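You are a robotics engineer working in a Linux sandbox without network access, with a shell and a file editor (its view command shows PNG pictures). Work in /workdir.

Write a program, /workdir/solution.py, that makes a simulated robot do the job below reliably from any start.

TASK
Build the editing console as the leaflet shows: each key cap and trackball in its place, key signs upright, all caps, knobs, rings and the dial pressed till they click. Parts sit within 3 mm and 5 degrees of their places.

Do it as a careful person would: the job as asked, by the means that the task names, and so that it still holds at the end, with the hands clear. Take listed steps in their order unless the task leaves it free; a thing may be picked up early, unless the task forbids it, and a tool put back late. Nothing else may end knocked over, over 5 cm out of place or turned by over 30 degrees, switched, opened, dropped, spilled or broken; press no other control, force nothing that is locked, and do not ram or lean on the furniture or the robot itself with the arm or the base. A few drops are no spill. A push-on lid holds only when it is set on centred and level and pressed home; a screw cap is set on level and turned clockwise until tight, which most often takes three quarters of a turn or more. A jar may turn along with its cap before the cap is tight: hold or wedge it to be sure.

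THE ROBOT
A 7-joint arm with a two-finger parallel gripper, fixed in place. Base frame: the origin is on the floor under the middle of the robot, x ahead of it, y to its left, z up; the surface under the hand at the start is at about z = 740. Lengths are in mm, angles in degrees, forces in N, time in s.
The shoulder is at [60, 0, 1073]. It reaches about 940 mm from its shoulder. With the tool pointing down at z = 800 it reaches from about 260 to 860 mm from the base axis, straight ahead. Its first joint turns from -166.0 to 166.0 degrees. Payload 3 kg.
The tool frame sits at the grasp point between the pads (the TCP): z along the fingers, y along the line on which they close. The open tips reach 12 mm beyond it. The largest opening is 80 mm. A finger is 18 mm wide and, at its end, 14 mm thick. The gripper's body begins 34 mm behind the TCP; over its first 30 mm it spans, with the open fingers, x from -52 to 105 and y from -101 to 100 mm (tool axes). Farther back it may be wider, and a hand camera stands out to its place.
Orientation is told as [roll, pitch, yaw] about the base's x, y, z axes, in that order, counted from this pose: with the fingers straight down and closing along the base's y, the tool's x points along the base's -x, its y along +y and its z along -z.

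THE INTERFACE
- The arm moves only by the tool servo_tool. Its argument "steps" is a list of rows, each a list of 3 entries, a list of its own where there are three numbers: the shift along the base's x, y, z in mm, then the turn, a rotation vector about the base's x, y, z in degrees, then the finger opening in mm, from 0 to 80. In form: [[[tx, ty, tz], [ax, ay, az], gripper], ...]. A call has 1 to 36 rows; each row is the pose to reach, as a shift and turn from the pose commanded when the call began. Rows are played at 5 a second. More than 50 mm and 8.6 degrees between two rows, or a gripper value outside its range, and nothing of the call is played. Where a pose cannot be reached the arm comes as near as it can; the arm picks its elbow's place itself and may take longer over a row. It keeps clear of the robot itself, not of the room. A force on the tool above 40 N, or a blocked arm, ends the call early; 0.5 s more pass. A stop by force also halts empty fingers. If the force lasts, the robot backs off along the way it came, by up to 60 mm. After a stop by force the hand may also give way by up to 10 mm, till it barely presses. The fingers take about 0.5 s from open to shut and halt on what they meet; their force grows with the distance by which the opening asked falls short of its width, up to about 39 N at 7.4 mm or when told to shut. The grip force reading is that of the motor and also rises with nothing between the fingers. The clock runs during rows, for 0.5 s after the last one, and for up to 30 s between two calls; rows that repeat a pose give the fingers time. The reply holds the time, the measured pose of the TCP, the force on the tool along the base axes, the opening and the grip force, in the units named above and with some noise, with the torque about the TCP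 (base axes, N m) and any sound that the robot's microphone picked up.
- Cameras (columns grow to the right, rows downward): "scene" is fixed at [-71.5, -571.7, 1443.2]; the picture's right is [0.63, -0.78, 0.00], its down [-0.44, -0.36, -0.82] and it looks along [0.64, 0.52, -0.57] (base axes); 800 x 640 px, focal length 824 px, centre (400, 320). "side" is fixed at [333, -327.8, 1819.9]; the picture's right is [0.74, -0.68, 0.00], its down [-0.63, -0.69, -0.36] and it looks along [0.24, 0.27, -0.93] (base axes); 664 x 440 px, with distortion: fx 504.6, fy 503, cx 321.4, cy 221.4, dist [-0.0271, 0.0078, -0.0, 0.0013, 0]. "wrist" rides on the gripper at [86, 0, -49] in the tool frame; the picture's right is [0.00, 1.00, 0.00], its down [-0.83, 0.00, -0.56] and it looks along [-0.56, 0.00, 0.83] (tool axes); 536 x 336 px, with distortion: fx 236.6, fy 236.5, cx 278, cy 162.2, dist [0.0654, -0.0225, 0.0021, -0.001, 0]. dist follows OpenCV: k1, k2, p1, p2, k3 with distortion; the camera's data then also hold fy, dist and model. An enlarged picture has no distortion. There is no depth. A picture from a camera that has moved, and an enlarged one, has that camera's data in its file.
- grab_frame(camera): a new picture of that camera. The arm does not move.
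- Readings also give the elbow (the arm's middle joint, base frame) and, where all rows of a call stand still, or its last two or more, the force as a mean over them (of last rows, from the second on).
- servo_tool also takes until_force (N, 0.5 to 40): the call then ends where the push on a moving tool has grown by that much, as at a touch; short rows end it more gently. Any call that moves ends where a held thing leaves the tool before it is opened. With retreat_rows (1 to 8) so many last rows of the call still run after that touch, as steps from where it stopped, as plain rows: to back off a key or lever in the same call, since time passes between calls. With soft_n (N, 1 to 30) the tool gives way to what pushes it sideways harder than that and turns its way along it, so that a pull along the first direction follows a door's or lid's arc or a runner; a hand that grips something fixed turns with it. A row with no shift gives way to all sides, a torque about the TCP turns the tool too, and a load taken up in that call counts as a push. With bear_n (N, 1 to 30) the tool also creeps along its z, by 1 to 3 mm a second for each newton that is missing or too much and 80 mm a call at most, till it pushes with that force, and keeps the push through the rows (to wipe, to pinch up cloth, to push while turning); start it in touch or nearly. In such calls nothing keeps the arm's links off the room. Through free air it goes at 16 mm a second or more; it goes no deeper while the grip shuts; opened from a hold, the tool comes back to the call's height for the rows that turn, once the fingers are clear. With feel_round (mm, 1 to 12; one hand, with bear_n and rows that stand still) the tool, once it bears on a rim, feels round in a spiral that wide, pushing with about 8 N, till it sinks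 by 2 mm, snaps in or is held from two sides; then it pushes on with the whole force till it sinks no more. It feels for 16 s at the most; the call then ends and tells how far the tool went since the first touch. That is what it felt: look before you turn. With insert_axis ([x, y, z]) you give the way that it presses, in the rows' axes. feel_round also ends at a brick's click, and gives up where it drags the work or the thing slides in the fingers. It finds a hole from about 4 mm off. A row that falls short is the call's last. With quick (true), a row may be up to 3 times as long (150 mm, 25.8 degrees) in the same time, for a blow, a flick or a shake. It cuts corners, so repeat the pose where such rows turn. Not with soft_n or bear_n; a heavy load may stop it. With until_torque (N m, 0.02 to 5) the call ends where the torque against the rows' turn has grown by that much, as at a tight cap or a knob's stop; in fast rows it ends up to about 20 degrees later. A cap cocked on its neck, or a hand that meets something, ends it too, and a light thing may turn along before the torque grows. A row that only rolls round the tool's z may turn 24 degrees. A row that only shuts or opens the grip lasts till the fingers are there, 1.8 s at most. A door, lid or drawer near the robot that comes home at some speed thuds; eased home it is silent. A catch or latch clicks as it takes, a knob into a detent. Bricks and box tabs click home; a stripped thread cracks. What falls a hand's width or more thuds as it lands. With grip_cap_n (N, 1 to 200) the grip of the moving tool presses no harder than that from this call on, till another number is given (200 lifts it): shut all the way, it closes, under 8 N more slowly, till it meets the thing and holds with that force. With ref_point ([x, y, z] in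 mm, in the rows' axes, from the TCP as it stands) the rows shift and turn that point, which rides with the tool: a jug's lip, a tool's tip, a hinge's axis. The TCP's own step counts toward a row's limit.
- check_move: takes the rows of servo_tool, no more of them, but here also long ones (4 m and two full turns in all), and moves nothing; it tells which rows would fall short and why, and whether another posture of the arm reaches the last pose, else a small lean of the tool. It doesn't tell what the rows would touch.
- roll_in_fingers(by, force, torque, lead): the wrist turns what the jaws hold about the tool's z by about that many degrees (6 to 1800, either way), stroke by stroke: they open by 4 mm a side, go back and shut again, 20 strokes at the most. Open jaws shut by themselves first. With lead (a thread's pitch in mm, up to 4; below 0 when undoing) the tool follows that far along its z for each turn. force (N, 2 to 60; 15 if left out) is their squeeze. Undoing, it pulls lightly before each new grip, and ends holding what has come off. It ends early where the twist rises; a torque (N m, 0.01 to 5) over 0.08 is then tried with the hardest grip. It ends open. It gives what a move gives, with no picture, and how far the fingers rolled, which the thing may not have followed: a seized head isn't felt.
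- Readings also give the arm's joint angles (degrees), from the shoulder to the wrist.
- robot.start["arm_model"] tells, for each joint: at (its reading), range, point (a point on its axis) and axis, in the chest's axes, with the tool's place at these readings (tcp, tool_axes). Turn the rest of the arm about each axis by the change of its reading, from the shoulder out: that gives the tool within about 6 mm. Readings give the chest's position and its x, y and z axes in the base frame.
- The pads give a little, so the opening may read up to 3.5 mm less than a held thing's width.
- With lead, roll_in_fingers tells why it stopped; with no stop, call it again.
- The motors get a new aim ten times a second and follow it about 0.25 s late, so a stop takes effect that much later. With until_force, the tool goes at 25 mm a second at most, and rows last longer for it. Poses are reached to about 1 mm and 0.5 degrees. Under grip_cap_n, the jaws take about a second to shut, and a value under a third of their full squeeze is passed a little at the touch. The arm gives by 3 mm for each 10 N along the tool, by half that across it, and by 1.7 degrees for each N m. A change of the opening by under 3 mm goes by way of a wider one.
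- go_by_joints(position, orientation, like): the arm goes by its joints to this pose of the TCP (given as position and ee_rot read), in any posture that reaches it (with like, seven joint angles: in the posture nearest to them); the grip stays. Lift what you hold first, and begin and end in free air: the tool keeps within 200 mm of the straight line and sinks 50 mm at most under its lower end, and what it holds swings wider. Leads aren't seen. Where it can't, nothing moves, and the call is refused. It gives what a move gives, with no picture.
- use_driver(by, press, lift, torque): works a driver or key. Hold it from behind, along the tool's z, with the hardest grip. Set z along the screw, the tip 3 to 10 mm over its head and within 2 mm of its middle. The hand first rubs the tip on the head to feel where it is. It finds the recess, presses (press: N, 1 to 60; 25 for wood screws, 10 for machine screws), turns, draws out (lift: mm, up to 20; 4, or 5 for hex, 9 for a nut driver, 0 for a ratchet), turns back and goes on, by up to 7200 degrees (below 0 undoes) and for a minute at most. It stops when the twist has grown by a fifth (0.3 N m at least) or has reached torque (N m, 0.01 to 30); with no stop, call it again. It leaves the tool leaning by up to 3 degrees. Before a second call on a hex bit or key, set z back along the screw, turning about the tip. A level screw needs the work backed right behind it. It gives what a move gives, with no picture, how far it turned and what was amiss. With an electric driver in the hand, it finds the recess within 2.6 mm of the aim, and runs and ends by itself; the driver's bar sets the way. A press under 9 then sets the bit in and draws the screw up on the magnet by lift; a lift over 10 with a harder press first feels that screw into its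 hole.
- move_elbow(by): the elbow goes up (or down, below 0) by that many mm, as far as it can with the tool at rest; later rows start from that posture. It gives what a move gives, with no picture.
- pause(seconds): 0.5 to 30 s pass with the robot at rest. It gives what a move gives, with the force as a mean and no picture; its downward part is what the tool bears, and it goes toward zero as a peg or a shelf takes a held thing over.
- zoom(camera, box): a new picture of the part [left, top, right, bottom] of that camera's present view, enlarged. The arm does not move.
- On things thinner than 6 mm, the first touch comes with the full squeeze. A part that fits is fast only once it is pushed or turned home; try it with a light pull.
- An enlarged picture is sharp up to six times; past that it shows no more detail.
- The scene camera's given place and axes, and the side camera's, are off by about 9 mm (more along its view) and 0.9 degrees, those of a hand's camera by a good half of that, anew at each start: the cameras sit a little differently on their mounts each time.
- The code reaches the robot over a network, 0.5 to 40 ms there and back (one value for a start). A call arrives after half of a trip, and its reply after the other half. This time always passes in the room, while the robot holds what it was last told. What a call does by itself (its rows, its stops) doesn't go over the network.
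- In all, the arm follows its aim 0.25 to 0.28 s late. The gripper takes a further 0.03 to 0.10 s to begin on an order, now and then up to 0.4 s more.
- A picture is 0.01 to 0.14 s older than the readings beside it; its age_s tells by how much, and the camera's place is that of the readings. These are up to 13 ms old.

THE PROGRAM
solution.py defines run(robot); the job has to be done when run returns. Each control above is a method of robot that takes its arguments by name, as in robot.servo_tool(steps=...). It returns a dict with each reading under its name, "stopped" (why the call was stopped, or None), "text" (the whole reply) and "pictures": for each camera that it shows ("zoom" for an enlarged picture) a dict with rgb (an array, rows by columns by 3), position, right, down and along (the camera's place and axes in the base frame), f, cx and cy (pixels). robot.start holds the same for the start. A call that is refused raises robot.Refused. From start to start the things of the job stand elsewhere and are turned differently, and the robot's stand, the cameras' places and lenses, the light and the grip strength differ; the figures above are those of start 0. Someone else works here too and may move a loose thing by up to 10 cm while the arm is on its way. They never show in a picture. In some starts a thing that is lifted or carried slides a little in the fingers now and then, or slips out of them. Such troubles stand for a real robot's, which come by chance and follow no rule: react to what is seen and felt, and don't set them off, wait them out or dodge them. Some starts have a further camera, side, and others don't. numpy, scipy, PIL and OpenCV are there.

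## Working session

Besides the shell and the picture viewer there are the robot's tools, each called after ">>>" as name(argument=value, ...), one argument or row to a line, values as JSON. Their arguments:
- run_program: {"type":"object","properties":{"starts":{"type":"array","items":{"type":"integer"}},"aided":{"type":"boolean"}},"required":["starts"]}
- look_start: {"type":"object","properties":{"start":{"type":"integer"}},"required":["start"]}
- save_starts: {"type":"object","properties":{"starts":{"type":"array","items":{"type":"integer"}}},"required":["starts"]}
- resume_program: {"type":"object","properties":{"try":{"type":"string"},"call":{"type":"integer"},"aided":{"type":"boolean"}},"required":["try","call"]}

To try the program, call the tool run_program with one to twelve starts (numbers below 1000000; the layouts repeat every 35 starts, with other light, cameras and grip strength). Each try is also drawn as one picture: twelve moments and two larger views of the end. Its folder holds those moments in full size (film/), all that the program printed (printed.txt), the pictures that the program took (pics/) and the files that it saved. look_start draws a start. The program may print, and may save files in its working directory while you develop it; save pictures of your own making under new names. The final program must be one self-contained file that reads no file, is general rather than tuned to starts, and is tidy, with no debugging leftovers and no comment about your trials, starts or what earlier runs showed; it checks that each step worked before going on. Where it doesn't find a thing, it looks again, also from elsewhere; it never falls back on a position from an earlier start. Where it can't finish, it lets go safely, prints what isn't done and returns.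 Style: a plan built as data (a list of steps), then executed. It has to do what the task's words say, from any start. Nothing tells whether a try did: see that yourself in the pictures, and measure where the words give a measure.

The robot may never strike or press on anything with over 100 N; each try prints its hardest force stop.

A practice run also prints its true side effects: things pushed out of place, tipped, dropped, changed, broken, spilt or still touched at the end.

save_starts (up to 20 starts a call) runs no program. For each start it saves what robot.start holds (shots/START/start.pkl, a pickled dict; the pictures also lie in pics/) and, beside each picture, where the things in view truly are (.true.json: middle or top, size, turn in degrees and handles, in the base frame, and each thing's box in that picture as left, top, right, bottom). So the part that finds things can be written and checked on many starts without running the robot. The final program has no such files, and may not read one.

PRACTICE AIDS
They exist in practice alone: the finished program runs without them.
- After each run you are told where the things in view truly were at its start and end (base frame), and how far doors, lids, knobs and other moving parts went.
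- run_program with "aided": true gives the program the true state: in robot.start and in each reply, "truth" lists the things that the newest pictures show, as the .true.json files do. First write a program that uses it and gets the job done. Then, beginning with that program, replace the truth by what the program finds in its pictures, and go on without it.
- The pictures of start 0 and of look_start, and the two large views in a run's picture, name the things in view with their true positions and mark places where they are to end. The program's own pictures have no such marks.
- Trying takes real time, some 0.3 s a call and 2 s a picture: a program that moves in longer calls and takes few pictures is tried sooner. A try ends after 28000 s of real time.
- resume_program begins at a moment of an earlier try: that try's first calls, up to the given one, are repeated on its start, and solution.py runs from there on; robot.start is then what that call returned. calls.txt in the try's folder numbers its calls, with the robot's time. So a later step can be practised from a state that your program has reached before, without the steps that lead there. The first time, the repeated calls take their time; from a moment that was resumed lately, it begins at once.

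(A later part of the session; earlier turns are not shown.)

```bash
cd /workdir && cat src/a_base.py src/b_arm.py src/c_view.py
```

```text
"""Builds the editing console: key caps, knobs, trackballs, ball rings, shuttle ring and dial.

All planning is done in the bench frame: its origin lies on the table under the middle of the console,
x points from the console's front to its back, y to its left and z up. Lengths are in mm, angles in degrees.
A pose is a 4 x 4 matrix.
"""
import contextlib
import copy
import heapq
import itertools
from collections import Counter
from dataclasses import dataclass, field
from functools import cache, cached_property

import cv2
import numpy as np
from scipy.ndimage import gaussian_filter1d
from scipy.optimize import least_squares
from scipy.spatial.transform import Rotation

# ---------------------------------------------------------------- the kit

TABLE_HEIGHT = 740.0
BOARD_TOP = 9.0
PANEL_TOP = 37.1
WELL_FLOOR = 26.8
BOARD = (-110.0, 180.0, -350.0, 350.0)
NEXT_BOARD = (-110.0, 180.0, 380.0, 1100.0)
CONSOLE = (-95.0, 95.0, -160.0, 160.0)
KEY_COLOURS = ("green", "red", "yellow", "blue", "purple", "brown", "orange", "white", "teal", "pink")
STEMS = np.array([(x, y) for x in (71.0, 29.0) for y in (135.0, 99.0, 63.0, 27.0, -9.0)])
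KNOB_SHAFTS = ((50.0, -60.0), (50.0, -120.0))
SOCKETS = ((-48.0, 117.0), (-48.0, 43.0), (-48.0, -31.0))
JOG_SHAFT = (-48.0, -114.0)
COLOUR_BARS = np.c_[STEMS - (14.75, 0.0), np.full(10, PANEL_TOP)]


# ---------------------------------------------------------------- the plan

@dataclass(frozen=True)
class Step:
    part: str
    place: tuple  # where the part's middle belongs
    push: float  # the force with which it is pressed home; 0 for a part that is only laid in

    @property
    def aim(self):
        """Where the fingers take the part; one that is laid in is let go just above its place."""
        return np.add(self.place, (0.0, 0.0, 0.0 if self.push else 4.5))


PLAN = [
    *(Step(f"{colour} cap", (*stem, 47.2), 15.0) for colour, stem in zip(KEY_COLOURS, STEMS)),
    *(Step("knob", (*shaft, 48.4), 20.0) for shaft in KNOB_SHAFTS),
    *(Step(f"{shade} ball", (*socket, 43.8), 0.0) for shade, socket in zip(("black", "grey", "white"), SOCKETS)),
    *(Step("ball ring", (*socket, 44.5), 15.0) for socket in SOCKETS),
    Step("shuttle ring", (*JOG_SHAFT, 44.1), 15.0),
    Step("dial", (*JOG_SHAFT, 53.8), 21.0),
]

# ---------------------------------------------------------------- geometry

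UP = np.array([0.0, 0.0, 1.0])
TOOL_DOWN = np.diag([-1.0, 1.0, -1.0])


def turn(vector):
    """The rotation matrix of a rotation vector."""
    return cv2.Rodrigues(np.radians(np.asarray(vector, float)))[0]


def turn_z(angle):
    return turn((0.0, 0.0, angle))


def turn_vector(rotation):
    return Rotation.from_matrix(rotation).as_rotvec(degrees=True)


def pose_of(position=(0.0, 0.0, 0.0), rotation=np.eye(3)):
    pose = np.eye(4)
    pose[:3, :3], pose[:3, 3] = rotation, position
    return pose


def inverse(pose):
    return pose_of(-pose[:3, :3].T @ pose[:3, 3], pose[:3, :3].T)


def apply(pose, points):
    return np.asarray(points, float) @ pose[:3, :3].T + pose[:3, 3]


def shifted(pose, shift):
    return pose_of(pose[:3, 3] + shift, pose[:3, :3])


def length(vectors):
    return np.sqrt(np.sum(np.square(vectors), axis=-1))


def unit(vectors):
    return np.asarray(vectors, float) / (length(vectors)[..., None] + 1e-12)


def heading(vector):
    return np.degrees(np.arctan2(vector[1], vector[0]))


def angle_between(one, other):
    return np.degrees(np.arccos(np.clip(unit(one) @ unit(other), -1.0, 1.0)))


def wrapped(angle, lowest=-180.0):
    return (angle - lowest) % 360.0 + lowest


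def lean_of(axis):
    """The level rotation vector that turns the vertical into this axis."""
    angle = np.degrees(np.arccos(np.clip(axis[2], -1.0, 1.0)))
    return angle * unit((-axis[1], axis[0] + 1e-9, 0.0))


def lean_and_yaw(rotation):
    """Splits a tool orientation into turn(lean) @ turn_z(yaw) @ TOOL_DOWN."""
    lean = lean_of(-rotation[:, 2])
    return lean, heading(-turn(-lean) @ rotation[:, 0])


def tool_rotation(yaw, lean=(0.0, 0.0, 0.0)):
    return turn(lean) @ turn_z(yaw) @ TOOL_DOWN


def grid(xs, ys, z):
    """Points of a level plane, indexed by x and y."""
    x, y = np.meshgrid(xs, ys, indexing="ij")
    return np.stack([x, y, np.broadcast_to(z, x.shape)], axis=-1)


def within(rectangle, points, margin=0.0):
    x0, x1, y0, y1 = rectangle[:4]
    x, y = points[..., 0], points[..., 1]
    return (x > x0 - margin) & (x < x1 + margin) & (y > y0 - margin) & (y < y1 + margin)


# ---------------------------------------------------------------- the arm

class Trouble(Exception):
    """Something did not go as planned; the step may be tried again."""


class Missing(Trouble):
    """A search of the whole bench did not turn up a part."""


class Arm:
    """Moves the tool between poses of the working frame."""

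    ROW_SHIFT, ROW_TURN, ROWS = 46.0, 8.2, 36
    WRIST_REACH = 714.0
    ROLL_RANGE = (-108.0, 198.0)

    def __init__(self, robot):
        self.robot = robot
        self.reply = robot.start
        self.frame = pose_of((0.0, 0.0, TABLE_HEIGHT))
        self.base_shoulder = np.add(robot.start["chest position"], robot.start["arm_model"]["point"][0])
        self.opening = 80.0
        self.clicks = 0  # how many parts were heard to snap in, less those heard to pop off again

    @property
    def base_pose(self):
        rotation = Rotation.from_euler("xyz", self.reply["ee_rot"], degrees=True).as_matrix()
        return pose_of(self.reply["position"], rotation @ TOOL_DOWN)

    @property
    def pose(self):
        return inverse(self.frame) @ self.base_pose

    @property
    def width(self):
        return self.reply["grip_width"]

    @property
    def twist(self):
        """How far the upper arm is turned about its length."""
        return abs(self.reply["joint angles"][2])

    @property
    def shoulder(self):
        return apply(inverse(self.frame), self.base_shoulder)

    def yaw_of(self, pose):
        """The tool's yaw, counted so that the last joint passes no stop between any two such values."""
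        return wrapped(lean_and_yaw(pose[:3, :3])[1], heading(pose[:3, 3] - self.shoulder) - 135.0)

    def spare_reach(self, pose):
        """By how much the arm could stretch further at this pose; below 0 if it cannot take the pose."""
        span = apply(pose, (0.0, 0.0, -207.0)) - self.shoulder
        local = span @ pose[:3, :3]
        roll = wrapped(-heading((-local[0], local[1])), -135.0)
        nearest = 230.0 + 190.0 * max(0.0, unit(span[:2]) @ pose[:2, 2])
        if not self.ROLL_RANGE[0] < roll < self.ROLL_RANGE[1] or length(span[:2]) < nearest:
            return -100.0
        return self.WRIST_REACH - np.hypot(length(local[:2]) - 88.0, local[2])

    def strain(self, pose):
        """A cost for a pose at which the arm is nearly stretched out or folded up."""
        spare = self.spare_reach(pose)
        return max(0.0, 0.3 * (25.0 - spare), 0.15 * (spare - 360.0))

    def between(self, start, end, stride=ROW_SHIFT):
        """Poses from one pose to another, a row apart."""
        leans = [lean_and_yaw(pose[:3, :3])[0] for pose in (start, end)]
        yaws = [self.yaw_of(pose) for pose in (start, end)]
        shift = end[:3, 3] - start[:3, 3]
        for count in itertools.count(max(1, int(np.ceil(length(shift) / stride)),
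                                         int(abs(yaws[1] - yaws[0]) / self.ROW_TURN))):
            poses = [pose_of(start[:3, 3] + t * shift,
                             tool_rotation((1 - t) * yaws[0] + t * yaws[1], (1 - t) * leans[0] + t * leans[1]))
                     for t in np.linspace(0.0, 1.0, count + 1)]
            turns = turn_vector(np.array([b[:3, :3] @ a[:3, :3].T for a, b in zip(poses, poses[1:])]))
            if length(turns).max() <= self.ROW_TURN:
                return poses[1:]

    def through(self, waypoints, stride=ROW_SHIFT):
        waypoints = [self.pose, *waypoints]
        return [pose for a, b in zip(waypoints, waypoints[1:]) for pose in self.between(a, b, stride)]

    def rows(self, poses, origin):
        """The poses as shifts and turns from the origin; the turns run on smoothly past half a turn."""
        axes = self.frame[:3, :3]
        rows, swing = [], np.zeros(3)
        for pose in poses:
            short = turn_vector(pose[:3, :3] @ origin[:3, :3].T)
            long = short - 360.0 * unit(short)
            swing = short if length(short - swing) <= length(long - swing) else long
            rows.append([(axes @ (pose[:3, 3] - origin[:3, 3])).tolist(), (axes @ swing).tolist(), float(self.opening)])
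        return rows

    def reaches(self, poses):
        """Whether the joints can follow these poses."""
        every = -(-len(poses) // self.ROWS)
        rows = self.rows(poses, self.pose)[::-every][::-1]
        return "would fall short" not in self.robot.check_move(steps=rows)["text"]

    def send(self, rows, **options):
        self.reply = self.robot.servo_tool(steps=rows, **options)
        heard = str(self.reply.get("heard", ""))
        self.clicks += heard.count("snap") - heard.count("pop")
        if "left the tool" in str(self.reply["stopped"]):
            raise Trouble("the part slipped out of the fingers")
        return not self.reply["stopped"] and "out of reach" not in self.reply["text"]

    def play(self, poses, **options):
        """Plays the poses as rows. Returns whether the arm got to the end."""
        origin = self.pose
        while poses:
            rows = self.rows(poses[:self.ROWS], origin)
            count = int(np.argmax([length(row[1]) > 170.0 for row in rows])) or len(rows)
            if not self.send(rows[:count], **options):
                return False
            origin, poses = poses[count - 1], poses[count:]
        return True

    def move(self, *waypoints, stride=ROW_SHIFT):
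        """Goes through free air. Returns whether the joints could follow."""
        poses = self.through(waypoints, stride)
        arrived = self.play(poses + poses[-1:])
        if self.reply["stopped"]:
            raise Trouble(f"the arm was {self.reply['stopped']}")
        return arrived

    def feel(self, *waypoints, force, stride=3.5):
        """Goes slowly and halts at a push of this force. Returns whether it halted."""
        return not self.play(self.through(waypoints, stride), until_force=force)

    def settle(self, pose):
        """Goes a short way and makes up for the play in the joints."""
        for _ in range(3):
            self.move(pose, stride=12.0)
            if length(self.pose[:2, 3] - pose[:2, 3]) < 0.8:
                break

    def bear(self, force, count, **options):
        """Pushes straight down with a force, for a count of rows."""
        self.play([self.pose] * count, bear_n=force, insert_axis=[0.0, 0.0, -1.0], **options)

    def grip(self, opening, rise=0.0):
        self.opening = opening
        self.play([shifted(self.pose, rise * UP)])

    def raise_elbow(self):
        """Left alone, the elbow sinks to one side until the shoulder runs into its stops."""
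        if self.twist > 25.0:
            self.reply = self.robot.move_elbow(by=200.0)

    def untwist(self):
        """Brings a shoulder that has turned over back round, high above the bench."""
        if self.twist > 80.0:
            middle = (self.shoulder - 450.0 * unit(self.shoulder * (1, 1, 0))) * (1, 1, 0) + 330.0 * UP
            self.move(shifted(self.pose, (330.0 - self.pose[2, 3]) * UP),
                      pose_of(middle, tool_rotation(heading(-self.shoulder))))
            bearing = float(heading(self.base_pose[:3, 3] - self.base_shoulder))
            with contextlib.suppress(self.robot.Refused):
                self.reply = self.robot.go_by_joints(position=self.reply["position"], orientation=self.reply["ee_rot"],
                                                     like=[bearing, 0.0, 0.0, 120.0, 0.0, 60.0, 0.0])
            DEBUG("UNTWIST", self.twist)


# ---------------------------------------------------------------- pictures

def camera_pose(picture):
    u, _, vt = np.linalg.svd(np.array([picture["right"], picture["down"], picture["along"]], float).T)
    return pose_of(picture["position"], u @ vt)


def sample(image, pixels):
    """The image's values at an array of pixel positions."""
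    pixels = np.asarray(pixels, np.float32)
    flat = pixels.reshape(-1, pixels.shape[-2], 2)
    values = cv2.remap(image, flat, None, cv2.INTER_LINEAR, borderMode=cv2.BORDER_REPLICATE)
    return values.reshape(pixels.shape[:-1] + image.shape[2:])


class View:
    """A picture with the pose of its camera."""

    DIRECTIONS = 12

    def __init__(self, picture, pose, screens=()):
        self.rgb = np.asarray(picture["rgb"], np.float32)
        self.pose, self.eye = pose, pose[:3, 3]
        self.focal = np.array([picture["f"], picture.get("fy", picture["f"])])
        self.centre = np.array([picture["cx"], picture["cy"]]) - 0.5
        self.dist = picture.get("dist")
        self.size = np.array(self.rgb.shape[1::-1])
        self.screens = screens

    def project(self, points):
        local = (np.asarray(points, float) - self.eye) @ self.pose[:3, :3]
        flat = local[..., :2] / np.maximum(local[..., 2:], 1e-3)
        if self.dist is not None:
            k1, k2, p1, p2 = self.dist[:4]
            x, y = np.moveaxis(np.clip(flat, -3.0, 3.0), -1, 0)
            r2 = np.minimum(x * x + y * y, 2.5)
            gain = 1 + k1 * r2 + k2 * r2 * r2
            flat = np.stack([x * gain + 2 * p1 * x * y + p2 * (r2 + 2 * x * x),
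                             y * gain + 2 * p2 * x * y + p1 * (r2 + 2 * y * y)], axis=-1)
        return flat * self.focal + self.centre

    def inside(self, pixels, margin=1.0):
        return np.all((pixels >= margin) & (pixels <= self.size - 1 - margin), axis=-1)

    def shows(self, points, margin=1.0):
        return self.inside(self.project(points), margin)

    def colours(self, points):
        return sample(self.rgb, self.project(points))

    def scale(self, point):
        """Pixels per mm at this point."""
        return self.focal[0] / max((point - self.eye) @ self.pose[:3, 2], 1.0)

    def hides(self, points):
        """Which of the points lie behind one of the screens, boxes given by their pose and half size."""
        hidden = np.zeros(points.shape[:-1], bool)
        for pose, half in self.screens:
            eye = apply(inverse(pose), self.eye)
            rays = (points - self.eye) @ pose[:3, :3] + 1e-9
            low, high = (-half - eye) / rays, (half - eye) / rays
            enter, leave = np.minimum(low, high).max(axis=-1), np.maximum(low, high).min(axis=-1)
            hidden |= (enter < leave) & (enter > 0.0) & (enter < 1.0)
        return hidden

    @cached_property
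    def edge_tensor(self):
        """The products xx, xy and yy of the picture's gradients, summed over brightness and colour."""
        red, green, blue = cv2.split(cv2.GaussianBlur(self.rgb, (0, 0), 0.8))
        level = cv2.GaussianBlur(self.rgb.mean(axis=-1), (0, 0), 4.0) + 25.0
        tensor = 0.0
        for channel in ((red + green + blue) / 3, 0.8 * (red - green), 0.8 * ((red + green) / 2 - blue)):
            x, y = (cv2.Scharr(channel, cv2.CV_32F, *order) / (32 * level) for order in ((1, 0), (0, 1)))
            tensor = tensor + np.dstack([x * x, x * y, y * y])
        return tensor

    @cached_property
    def edge_floor(self):
        """The squared gradient below which there is only grain or shading."""
        return 3.0 * np.percentile(self.edge_tensor[::3, ::3, ::2].sum(axis=-1), 35) + 0.006 ** 2

    def edges_across(self, tensor, nx, ny):
        """The strength of edges that have this normal, and how clear they are (0 to 1)."""
        xx, xy, yy = np.moveaxis(tensor, -1, 0)
        across = np.maximum(xx * nx * nx + 2 * xy * nx * ny + yy * ny * ny, 0.0)
        along = np.maximum(xx + yy - across, 0.0)
        return np.sqrt(across), across / (across + 5 * along + self.edge_floor)

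    @cached_property
    def edge_layers(self):
        """For each direction of the normal, how clear an edge lies at or next to each pixel."""
        layers = []
        for nx, ny, _ in circle(np.arange(self.DIRECTIONS) * np.pi / self.DIRECTIONS).tolist():
            strength, clarity = self.edges_across(self.edge_tensor, nx, ny)
            step = np.rint((ny, nx)).astype(int)
            crest = strength >= np.maximum(np.roll(strength, step, (0, 1)), np.roll(strength, -step, (0, 1)))
            layers.append(cv2.GaussianBlur(cv2.dilate(np.float32(clarity * crest), None), (0, 0), 0.6))
        return np.array(layers)

    def busyness(self, points):
        """How many of the points lie on edges, not counting those of one prevailing direction."""
        x, y = np.clip(np.rint(self.project(points).reshape(-1, 2)), 0, self.size - 1).astype(int).T
        return np.median((self.edge_layers[:, y, x] > 0.55).reshape(4, -1).sum(axis=1))

    def seen_from(self, frame):
        """The same view with its poses told in another frame."""
        view = copy.copy(self)
        view.pose = inverse(frame) @ self.pose
        view.eye = view.pose[:3, 3]
        view.screens = [(inverse(frame) @ pose, half) for pose, half in self.screens]
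        return view

    def reduced(self, factor):
        size = np.rint(self.size * min(factor, 1.0)).astype(int)
        (f, fy), (cx, cy) = np.array([self.focal, self.centre + 0.5]) * size / self.size
        rgb = cv2.resize(self.rgb, size.tolist(), interpolation=cv2.INTER_AREA)
        return View({"rgb": rgb, "f": f, "fy": fy, "cx": cx, "cy": cy, "dist": self.dist}, self.pose, self.screens)


class HandCamera:
    """Takes pictures with the wrist camera and corrects the camera poses that come with them."""

    def __init__(self, arm):
        self.arm = arm
        self.whole = arm.robot.start["pictures"].get("wrist") or self.picture()
        self.given_mount = inverse(arm.base_pose) @ camera_pose(self.whole)
        self.base_shift, self.base_turn = np.zeros(3), np.eye(3)
        self.correction = np.eye(4)

    @property
    def mount(self):
        """The camera's pose in the tool frame."""
        return self.given_mount @ self.correction

    def picture(self, points=None):
        """The whole picture, or an enlarged one that covers the points."""
        if points is None:
            return self.arm.robot.grab_frame(camera="wrist")["pictures"]["wrist"]
        view = View(self.whole, self.arm.pose @ self.mount)
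        pixels = np.clip(view.project(np.reshape(points, (-1, 3))), 0, view.size)
        half = np.maximum(np.ptp(pixels, axis=0) / 2, view.size / 12)
        middle = np.clip((pixels.min(axis=0) + pixels.max(axis=0)) / 2, half, view.size - half)
        box = [int(round(edge)) for edge in (*(middle - half), *(middle + half))]
        return self.arm.robot.zoom(camera="wrist", box=box)["pictures"]["zoom"]

    def given_pose(self, picture):
        """The picture's camera pose, brought into line with the arm's readings."""
        pose = camera_pose(picture)
        return inverse(self.arm.frame) @ pose_of(pose[:3, 3] + self.base_shift, self.base_turn @ pose[:3, :3])

    def view(self, points=None, screens=()):
        picture = self.picture(points)
        return View(picture, self.given_pose(picture) @ self.correction, screens)

    def tool_pose(self, eye, rotation):
        """The tool pose of this orientation that has the camera at the eye."""
        return pose_of(eye - rotation @ self.mount[:3, 3], rotation)

    def match_readings(self, pictures, base_poses):
        """Finds the steady offsets between the camera poses in the pictures and the tool poses read with them."""
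        def misfit(x):
            mount = self.given_mount @ pose_of(x[:3], turn(x[3:6]))
            pairs = [(camera_pose(picture), tool @ mount) for picture, tool in zip(pictures, base_poses)]
            return np.ravel([(given[:3, 3] + x[6:9] - read[:3, 3],
                              3.0 * turn_vector(turn(x[9:]) @ given[:3, :3] @ read[:3, :3].T))
                             for given, read in pairs])

        x = least_squares(misfit, np.zeros(12)).x
        self.given_mount = self.given_mount @ pose_of(x[:3], turn(x[3:6]))
        self.base_shift, self.base_turn = x[6:9], turn(x[9:])
```

```bash
cd /workdir && cat src/d_console.py src/e_shapes.py src/f_fit.py
```

```text
# ---------------------------------------------------------------- finding the console

CALIBRATION_VIEWS = (  # the camera's place, the tool's yaw and its lean
    ((40, 63, 270), 0, (0, 25, 0)), ((-40, 210, 220), 0, (0, 0, 0)), ((-30, 150, 200), -65, (-20, 0, 0)),
    ((-110, 63, 175), 0, (0, -22, 0)), ((-50, 63, 170), 0, (0, 8, 0)), ((-70, -110, 220), 0, (0, 0, 0)),
    ((-30, -90, 170), 0, (28, 0, 0)), ((0, -100, 200), 75, (0, 0, 0)), ((110, 20, 215), 150, (0, 0, 0)))


def match_board(view, shoulder):
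    """Looks for the dark console on its wooden board. Returns the likeness and the bench frame."""
    cell = 6.0
    steps = np.arange(-1350.0, 1350.0, cell)
    plane = grid(shoulder[0] + steps, shoulder[1] + steps, (BOARD_TOP + PANEL_TOP) / 2)
    seen = view.shows(plane).astype(np.float32)[..., None]
    log = np.log(view.colours(plane) + 10.0)
    looks = np.stack([log.mean(axis=-1), 1.5 * (log[..., 0] - log[..., 2])], axis=-1) * seen
    around = cv2.blur(looks, (61, 61)) / (cv2.blur(seen, (61, 61))[..., None] + 1e-3)
    looks = np.clip(looks - around, -0.6, 0.6) * seen
    square = grid(*[np.arange(-72, 73) * cell] * 2, 0.0)
    outward = plane[..., :2] - shoulder[:2]
    best = (-1.0, np.eye(4))
    for yaw in range(0, 360, 4):
        local = square @ turn_z(yaw)
        console = within(CONSOLE, local)
        wood = within(BOARD, local) & ~console
        table = within(BOARD, local, 30.0) & ~within(BOARD, local)
        console, wood, table = (area.astype(np.float32) / area.sum() for area in (console, wood, table))
        likeness = (cv2.filter2D(looks[..., 0], -1, wood - console)
                    + cv2.filter2D(looks[..., 1], -1, 2 * wood - console - table)) / 3
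        likeness[(unit(outward) @ turn_z(yaw)[:2, 0] < 0.3) | (length(outward) > 850.0)] = -1.0
        at = np.unravel_index(likeness.argmax(), likeness.shape)
        if likeness[at] > best[0]:
            best = (likeness[at], pose_of((*plane[at][:2], 0.0), turn_z(yaw)))
    return best


def match_bars(view, reach, yaws=(0.0,)):
    """Looks for the ten colour bars near their expected place. Returns their contrast and their offset, a pose."""
    cell = 0.5
    count = int(2 * reach / cell) + 1
    corner = COLOUR_BARS.min(axis=0)[:2] - reach - 15.0
    axes = [np.arange(low, high + reach + 15.0, cell) for low, high in zip(corner, COLOUR_BARS.max(axis=0))]
    best = (-np.inf, np.eye(4))
    for yaw in yaws:
        plane = grid(*axes, PANEL_TOP) @ turn_z(yaw).T
        strip = cv2.blur(np.log(view.colours(plane).max(axis=-1) + 10.0), (34, 5))
        contrast = strip - np.maximum(np.roll(strip, 8, axis=0), np.roll(strip, -8, axis=0))
        contrast = np.minimum(contrast, 2 * strip - np.roll(strip, 18, axis=1) - np.roll(strip, -18, axis=1))
        contrast *= cv2.erode(view.shows(plane).astype(np.uint8), np.ones((21, 41), np.uint8))
        starts = np.rint((COLOUR_BARS[:, :2] - reach - corner) / cell).astype(int)
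        total = np.mean([np.sqrt(np.maximum(contrast[i:i + count, j:j + count], 0.0)) for i, j in starts], axis=0)
        at = np.unravel_index(total.argmax(), total.shape)
        if total[at] > best[0]:
            best = (total[at], pose_of(rotation=turn_z(yaw)) @ pose_of((*(np.array(at) * cell - reach), 0.0)))
    return best


def bar_pixel(view, frame, middle):
    """Where the picture shows the middle of a colour bar, or None."""
    for across, half, half_along, reach in ((1, 9.1, 0.6, 6.5), (0, 2.0, 7.0, 1.8), (1, 9.1, 0.8, 1.4)):
        steps = np.arange(-reach, reach, 0.05)
        edges = []
        for side in (-half, half):
            patch = grid(side + steps, np.linspace(-half_along, half_along, 15), 0.0)
            points = apply(frame, middle + (patch[..., [1, 0, 2]] if across else patch))
            if not view.shows(points).all():
                return None
            profile = gaussian_filter1d(view.colours(points).mean(axis=1), 4.0, axis=0, order=1, mode="nearest")
            slope = length(profile)
            weight = np.maximum(slope - 0.6 * slope.max(), 0.0)
            if slope.max() < 0.4 or weight[0] > 0 or weight[-1] > 0:
                return None
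            edges.append(side + weight @ steps / weight.sum())
        if abs(edges[1] - edges[0] - 2 * half) > 0.4 + 0.15 * half:
            return None
        middle = middle + np.mean(edges) * np.eye(3)[across]
    return view.project(apply(frame, middle))


def adjust(camera, sightings):
    """The camera correction and the console's offset that best explain the sighted bars, and the error in pixels."""
    spread = np.array([10.0, 10.0, 15.0, 1.0, 1.0, 1.0, 30.0, 30.0, 5.0, 3.0])
    given = [camera.given_pose(picture) for picture, _, _ in sightings]

    def poses(x):
        return pose_of(x[:3], turn(x[3:6])), pose_of(x[6:9], turn_z(x[9]))

    def misfit(x):
        correction, offset = poses(x)
        errors = [0.3 * x / spread]
        for pose, (picture, bars, pixels) in zip(given, sightings):
            local = apply(inverse(pose @ correction) @ offset, bars)
            centre = np.array([picture["cx"], picture["cy"]]) - 0.5
            errors.append(np.ravel(local[:, :2] / local[:, 2:] * picture["f"] + centre - pixels))
        return np.concatenate(errors)

    fit = least_squares(misfit, least_squares(misfit, np.zeros(10)).x, loss="cauchy", f_scale=0.3)
    DEBUG("calibration", fit.x.round(2), np.median(np.abs(fit.fun)).round(3), [len(s[1]) for s in sightings])
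    return *poses(fit.x), np.median(np.abs(fit.fun))


def calibrate(arm, camera):
    """Finds the exact bench frame and the camera's seat on its mount from several views of the colour bars."""
    sightings, readings, offset = [], [], np.eye(4)
    cover = np.concatenate([COLOUR_BARS + (x, y, 0.0) for x in (-14.0, 14.0) for y in (-22.0, 22.0)])
    for eye, yaw, lean in CALIBRATION_VIEWS:
        pose = camera.tool_pose(np.array(eye, float), tool_rotation(yaw, lean))
        if arm.spare_reach(pose) < 0:
            continue
        arm.move(pose)
        picture = camera.picture(apply(offset, cover))
        view = View(picture, inverse(offset) @ camera.given_pose(picture) @ camera.correction)
        slip = match_bars(view, 16.0)[1]
        pixels = [(bar, bar_pixel(view, slip, bar)) for bar in COLOUR_BARS]
        pixels = [(bar, pixel) for bar, pixel in pixels if pixel is not None]
        if len(pixels) >= 4:
            sightings.append((picture, *map(np.array, zip(*pixels))))
            readings.append(arm.base_pose)
            camera.correction, offset, _ = adjust(camera, sightings)
    if len(sightings) >= 6:
        camera.match_readings([picture for picture, _, _ in sightings], readings)
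        camera.correction, offset, error = adjust(camera, sightings)
        DEBUG("kept", pickle.dump((sightings, readings, arm.frame, [camera.given_pose(s[0]) for s in sightings]), open("calib.pkl", "wb")))
        if error < 0.5:
            arm.frame = arm.frame @ offset
            return True
    camera.correction = np.eye(4)
    return False


def console_guesses(arm, camera):
    """Yields likely bench frames: from the first pictures, then from new ones taken from other places."""
    home = arm.base_pose
    pictures = list(arm.robot.start["pictures"].values())
    table = pose_of((0.0, 0.0, TABLE_HEIGHT))
    for swing in (None, 0.0, 30.0, -30.0, 60.0, -60.0):
        if swing is not None:
            arm.frame = table
            bearing = heading(home[:3, 3]) + swing
            arm.move(pose_of(turn_z(bearing) @ (480.0, 0.0, 380.0), tool_rotation(bearing)))
            pictures = [camera.picture(), arm.robot.grab_frame(camera="scene")["pictures"]["scene"]]
        matches = [match_board(View(picture, inverse(table) @ camera_pose(picture)), arm.base_shoulder)
                   for picture in pictures]
        for likeness, frame in sorted(matches, key=lambda match: -match[0]):
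            DEBUG("board", likeness, frame[:2, 3], heading(frame[:, 0]))
            if likeness > 0.28:
                yield table @ frame


def find_console(arm, camera):
    """Makes the bench frame the arm's working frame."""
    for frame in console_guesses(arm, camera):
        arm.frame = frame
        arm.move(camera.tool_pose(COLOUR_BARS.mean(axis=0) + (-127.0, 0.0, 315.0), tool_rotation(0.0)))
        contrast, offset = match_bars(camera.view(grid((-60.0, 130.0), (-90.0, 215.0), PANEL_TOP)),
                                      60.0, np.arange(-8.0, 8.1, 1.0))
        DEBUG("bars", contrast, offset[:2, 3], heading(offset[:, 0]))
        if contrast > 0.5:
            arm.frame = frame @ offset
            if calibrate(arm, camera):
                return
    raise Trouble("the console was not found")


def console_drift(view, drift):
    """The console's pose on the bench, from a view of its colour bars and its last known pose."""
    drift = drift @ match_bars(view.seen_from(drift), 16.0, np.arange(-5.0, 5.1, 1.0))[1]
    sighted = [(bar, pixel) for bar in COLOUR_BARS if (pixel := bar_pixel(view, drift, bar)) is not None]
    if len(sighted) < 5:
        return None
    bars, pixels = map(np.array, zip(*sighted))

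    def moved(x):
        return drift @ pose_of((*x[:2], 0.0), turn_z(x[2]))

    return moved(least_squares(lambda x: np.ravel(view.project(apply(moved(x), bars)) - pixels), np.zeros(3),
                               loss="soft_l1", f_scale=0.3).x)


# ---------------------------------------------------------------- shapes

def circle(angles):
    return np.stack([np.cos(angles), np.sin(angles), np.zeros_like(angles)], axis=-1)


def box_distance(excess):
    return length(np.maximum(excess, 0.0)) + np.minimum(excess.max(axis=-1), 0.0)


class Shape:
    """A solid round its own origin, with a width, a height, a radius and a skin of points."""

    @cached_property
    def span(self):
        return length(self.skin).max()


class Block(Shape):
    """A box with rounded edges."""

    INNER_EDGE = 0.35

    def __init__(self, size, rounding):
        self.half, self.rounding = np.array(size, float) / 2, rounding
        self.width, self.height, self.radius = size[1], size[2], length(self.half[:2]) - 0.4 * rounding
        axes = np.eye(3)
        self.edges = np.array([(axes[k], a * axes[k - 1], b * axes[k - 2])
                               for k in range(3) for a in (-1, 1) for b in (-1, 1)]).transpose(1, 0, 2)
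        points = np.array([p for p in itertools.product(np.linspace(-1, 1, 5), repeat=3) if 1 in np.abs(p)])
        self.skin = points * (self.half - rounding) + rounding * unit(np.trunc(points))

    def distance(self, points):
        return box_distance(np.abs(points) - self.half + self.rounding) - self.rounding

    def outline(self, eye, density):
        """Points on the edges seen from the eye, the edges' directions there, and how distinct each should be."""
        along, first, second = self.edges
        core = self.half - self.rounding
        middles = (first + second) * core
        sight = (eye - middles) * (1 - along)
        faces = sum((sight * normal).sum(axis=1) > self.rounding for normal in (first, second))
        grazing = unit(np.cross(along, sight))
        grazing *= np.sign((grazing * (first + second)).sum(axis=1, keepdims=True))
        middles = middles + self.rounding * np.where(faces[:, None] == 1, grazing, unit(first + second))
        count = 4 * density
        points = middles[:, None] + np.linspace(-0.88, 0.88, count)[:, None] * (along * core)[:, None]
        weights = np.where(faces == 1, 1.0, self.INNER_EDGE)
        seen = faces > 0
        return points[seen].reshape(-1, 3), np.repeat(along[seen], count, axis=0), np.repeat(weights[seen], count)


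class Drum(Shape):
    """A cylinder; with a bore, a ring. A shiny one mirrors the ground, so that its foot hardly shows."""

    def __init__(self, diameter, height, bore=0.0, foot_bore=None, shiny=False, ribbed=False):
        self.width, self.radius, self.height = diameter, diameter / 2, height
        self.bore, self.foot_bore, self.ribbed = bore / 2, (foot_bore or bore) / 2, ribbed
        self.near_rim, self.foot = (1.0, 0.25) if shiny else (0.25, 0.7)
        spokes = circle(np.linspace(0, 2 * np.pi, 24, endpoint=False))
        rims = [(self.radius, z) for z in (-0.5, -0.25, 0.0, 0.25, 0.5)]
        rims += [(max(r, self.radius / 2), z) for r, z in ((self.foot_bore, -0.5), (self.bore, 0.5))]
        self.skin = np.concatenate([r * spokes + z * height * UP for r, z in rims])

    def distance(self, points):
        radial = length(points[..., :2])
        outside = np.maximum(radial - self.radius, self.bore - radial) if self.bore else radial - self.radius
        return box_distance(np.stack([outside, np.abs(points[..., 2]) - self.height / 2], axis=-1))

    def outline(self, eye, density):
        end = np.copysign(self.height / 2, eye[2]) * UP
        end_seen = abs(eye[2]) > self.height / 2
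        bearing = np.arctan2(eye[1], eye[0])
        spokes = circle(bearing + (np.arange(24 * density) + 0.5) * np.pi / (12 * density))
        around = spokes[:, [1, 0, 2]] * (-1.0, 1.0, 0.0)
        near = spokes @ eye > self.radius
        plain = np.ones(len(spokes))
        pieces = [(end + self.radius * spokes, around, np.where(near & end_seen, self.near_rim, 1.0)),
                  (self.radius * spokes[near] - end, around[near], self.foot * plain[near])]
        if self.bore and end_seen:
            pieces.append((end + (self.bore if eye[2] > 0 else self.foot_bore) * spokes, around, plain))
        if self.ribbed and unit(eye)[2] > 0.45:
            pieces.append((end + 0.8 * self.radius * spokes, spokes, 1.5 * plain))
        elif self.ribbed:
            facing = spokes[spokes @ unit(eye) > 0.55]
            for z in (-0.25, 0.25):
                pieces.append((self.radius * facing + z * self.height * UP, 0.0 * facing + UP, np.ones(len(facing))))
        if length(eye[:2]) > self.radius + 0.2 * abs(eye[2]):
            heights = np.linspace(-0.7, 0.7, 3 * density)[:, None] * end
            for spoke in circle(bearing + np.array([-1, 1]) * np.arccos(self.radius / length(eye[:2]))):
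                pieces.append((self.radius * spoke + heights, np.tile(UP, (len(heights), 1)), np.ones(len(heights))))
        return tuple(map(np.concatenate, zip(*pieces)))


class Ball(Shape):
    def __init__(self, diameter):
        self.width, self.radius, self.height = diameter, diameter / 2, diameter
        self.skin = self.radius * unit(Block((2, 2, 2), 0.0).skin)

    def distance(self, points):
        return length(points) - self.radius

    def outline(self, eye, density):
        axis = unit(eye)
        spokes = circle(np.arange(32 * density) * np.pi / (16 * density)) @ turn(lean_of(axis)).T
        ratio = self.radius / length(eye)
        points = self.radius * (ratio * axis + np.sqrt(max(1 - ratio ** 2, 0.0)) * spokes)
        return points, np.cross(axis, spokes), np.ones(len(points))


CAP = Block((20.0, 20.0, 13.0), 1.7)
KNOB = Drum(23.0, 18.0)
DIAL = Drum(35.8, 22.0, shiny=True, ribbed=True)
BALL_RING = Drum(56.0, 15.0, bore=33.0, foot_bore=43.6, shiny=True)
SHUTTLE_RING = Drum(57.5, 14.0, bore=38.4)
BALL = Ball(34.0)
RINGS = (BALL_RING, SHUTTLE_RING)
PART_SHAPES = (CAP, KNOB, BALL, *RINGS, DIAL)


# ---------------------------------------------------------------- fitting shapes to pictures

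def pictured_outline(shape, pose, view, density):
    """The outline's points, with their pixels, their normals in the picture and their weights."""
    points, directions, weights = shape.outline(apply(inverse(pose), view.eye), density)
    placed = apply(pose, points)
    pixels = view.project(placed)
    along = unit(view.project(placed + 0.1 * directions @ pose[:3, :3].T) - pixels)
    return points, pixels, along[:, ::-1] * (1.0, -1.0), weights


def seen_outline(shape, pose, view, density):
    """As much of the pictured outline as the view shows."""
    outline = pictured_outline(shape, pose, view, density)
    seen = view.inside(outline[1], 2.0) & ~view.hides(apply(pose, outline[0]))
    return [column[seen] for column in outline]


def nearest_edges(view, pixels, normals, reach):
    """How far along each normal the clearest edge of that direction lies, and how clear it is (0 to 1)."""
    steps = np.linspace(-reach, reach, 2 * int(np.clip(2 * reach, 4, 24)) + 1)
    tensor = sample(view.edge_tensor, pixels[:, None] + steps[:, None] * normals[:, None])
    strength, clarity = view.edges_across(tensor, normals[:, :1], normals[:, 1:])
    peaks = np.zeros_like(strength, bool)
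    peaks[:, 1:-1] = (strength[:, 1:-1] >= strength[:, :-2]) & (strength[:, 1:-1] > strength[:, 2:])
    best = np.clip((peaks * clarity * np.sqrt(strength) * np.exp(-(steps / reach) ** 2)).argmax(axis=1),
                   1, len(steps) - 2)
    rows = np.arange(len(pixels))
    before, at, after = (strength[rows, best + k] for k in (-1, 0, 1))
    fraction = np.clip(0.5 * (after - before) / np.maximum(2 * at - before - after, 1e-9), -0.5, 0.5)
    return steps[best] + fraction * (steps[1] - steps[0]), (clarity * peaks)[rows, best]


def refine(shape, pose, views, reaches=(3.0, 2.0, 1.5, 1.0, 0.7, 0.5), freedom=(1, 1, 1, 1, 1, 1)):
    """Moves the shape until its outline lies on the edges in the views. Freedom: three shifts, three turns."""
    free = np.flatnonzero(freedom)
    for reach in reaches:
        matrix, vector = 0.02 * np.eye(len(free)), np.zeros(len(free))
        for view in views:
            points, pixels, normals, weights = seen_outline(shape, pose, view, 3)
            if len(points) == 0:
                continue
            scale = view.scale(pose[:3, 3])
            offsets, clarity = nearest_edges(view, pixels, normals, max(reach * scale, 1.5))
            arms = points @ pose[:3, :3].T
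            moved = view.project((arms + pose[:3, 3])[:, None] + 0.01 * np.eye(3)) - pixels[:, None]
            by_shift = np.einsum("nkp,np->nk", moved, normals) / (0.01 * scale)
            slopes = np.c_[by_shift, np.cross(arms, by_shift) / shape.radius][:, free]
            errors = offsets / scale
            weights = weights * clarity * min(scale, 6.0) / (1 + (errors / (0.5 * reach)) ** 2)
            matrix += slopes.T @ (slopes * weights[:, None])
            vector += slopes.T @ (errors * weights)
        step = np.zeros(6)
        step[free] = np.linalg.solve(matrix + 0.002 * np.trace(matrix) * np.eye(len(free)), vector)
        pose = pose_of(pose[:3, 3] + step[:3], turn(np.degrees(step[3:] / shape.radius)) @ pose[:3, :3])
    return pose


def support(shape, pose, view):
    """The share of the outline that lies on edges in the view; edges of one direction alone count for little."""
    points, pixels, normals, weights = seen_outline(shape, pose, view, 3)
    if len(points) < 20:
        return 0.0
    tolerance = 0.7 + 0.35 * view.scale(pose[:3, 3])
    offsets, clarity = nearest_edges(view, pixels, normals, 1.6 * tolerance)
    weights = weights * (circle(np.arange(6) * np.pi / 6)[:, :2] @ normals.T) ** 4
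    shares = weights @ (clarity * np.exp(-0.5 * (offsets / tolerance) ** 2)) / (weights.sum(axis=1) + 1e-6)
    return float(np.sqrt(shares.mean() * shares.min()))


class Scan:
    """Tries a shape's outline at many places that lie close together."""

    def __init__(self, views, places):
        self.places, self.middle = places, places.mean(axis=0)
        self.views = []
        for view in views:
            spots = np.rint(view.project(places)).astype(int) @ (1, view.size[0])
            self.views.append((view, view.project(self.middle), *np.unique(spots, return_inverse=True)))

    def likeness(self, shape, rotation):
        total = 0.0
        for view, centre, spots, spot_of_place in self.views:
            _, pixels, normals, weights = pictured_outline(shape, pose_of(self.middle, rotation), view, 1)
            layers = np.rint(heading(normals.T) * View.DIRECTIONS / 180.0).astype(int) % View.DIRECTIONS
            offsets = np.rint(pixels - centre).astype(int) @ (1, view.size[0]) + layers * view.size.prod()
            share = view.edge_layers.take(spots[:, None] + offsets, mode="clip") @ (weights / weights.sum())
            total = total + np.sqrt(share)[spot_of_place]
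        return (total / len(self.views)) ** 2

    def best(self, shape, rotations, count=1):
        """The likeliest few of the rotations, each as its likeness and its pose at the best place."""
        table = np.array([self.likeness(shape, rotation) for rotation in rotations])
        return [(table[k].max(), pose_of(self.places[table[k].argmax()], rotations[k]))
                for k in np.argsort(-table.max(axis=1))[:count]]
```

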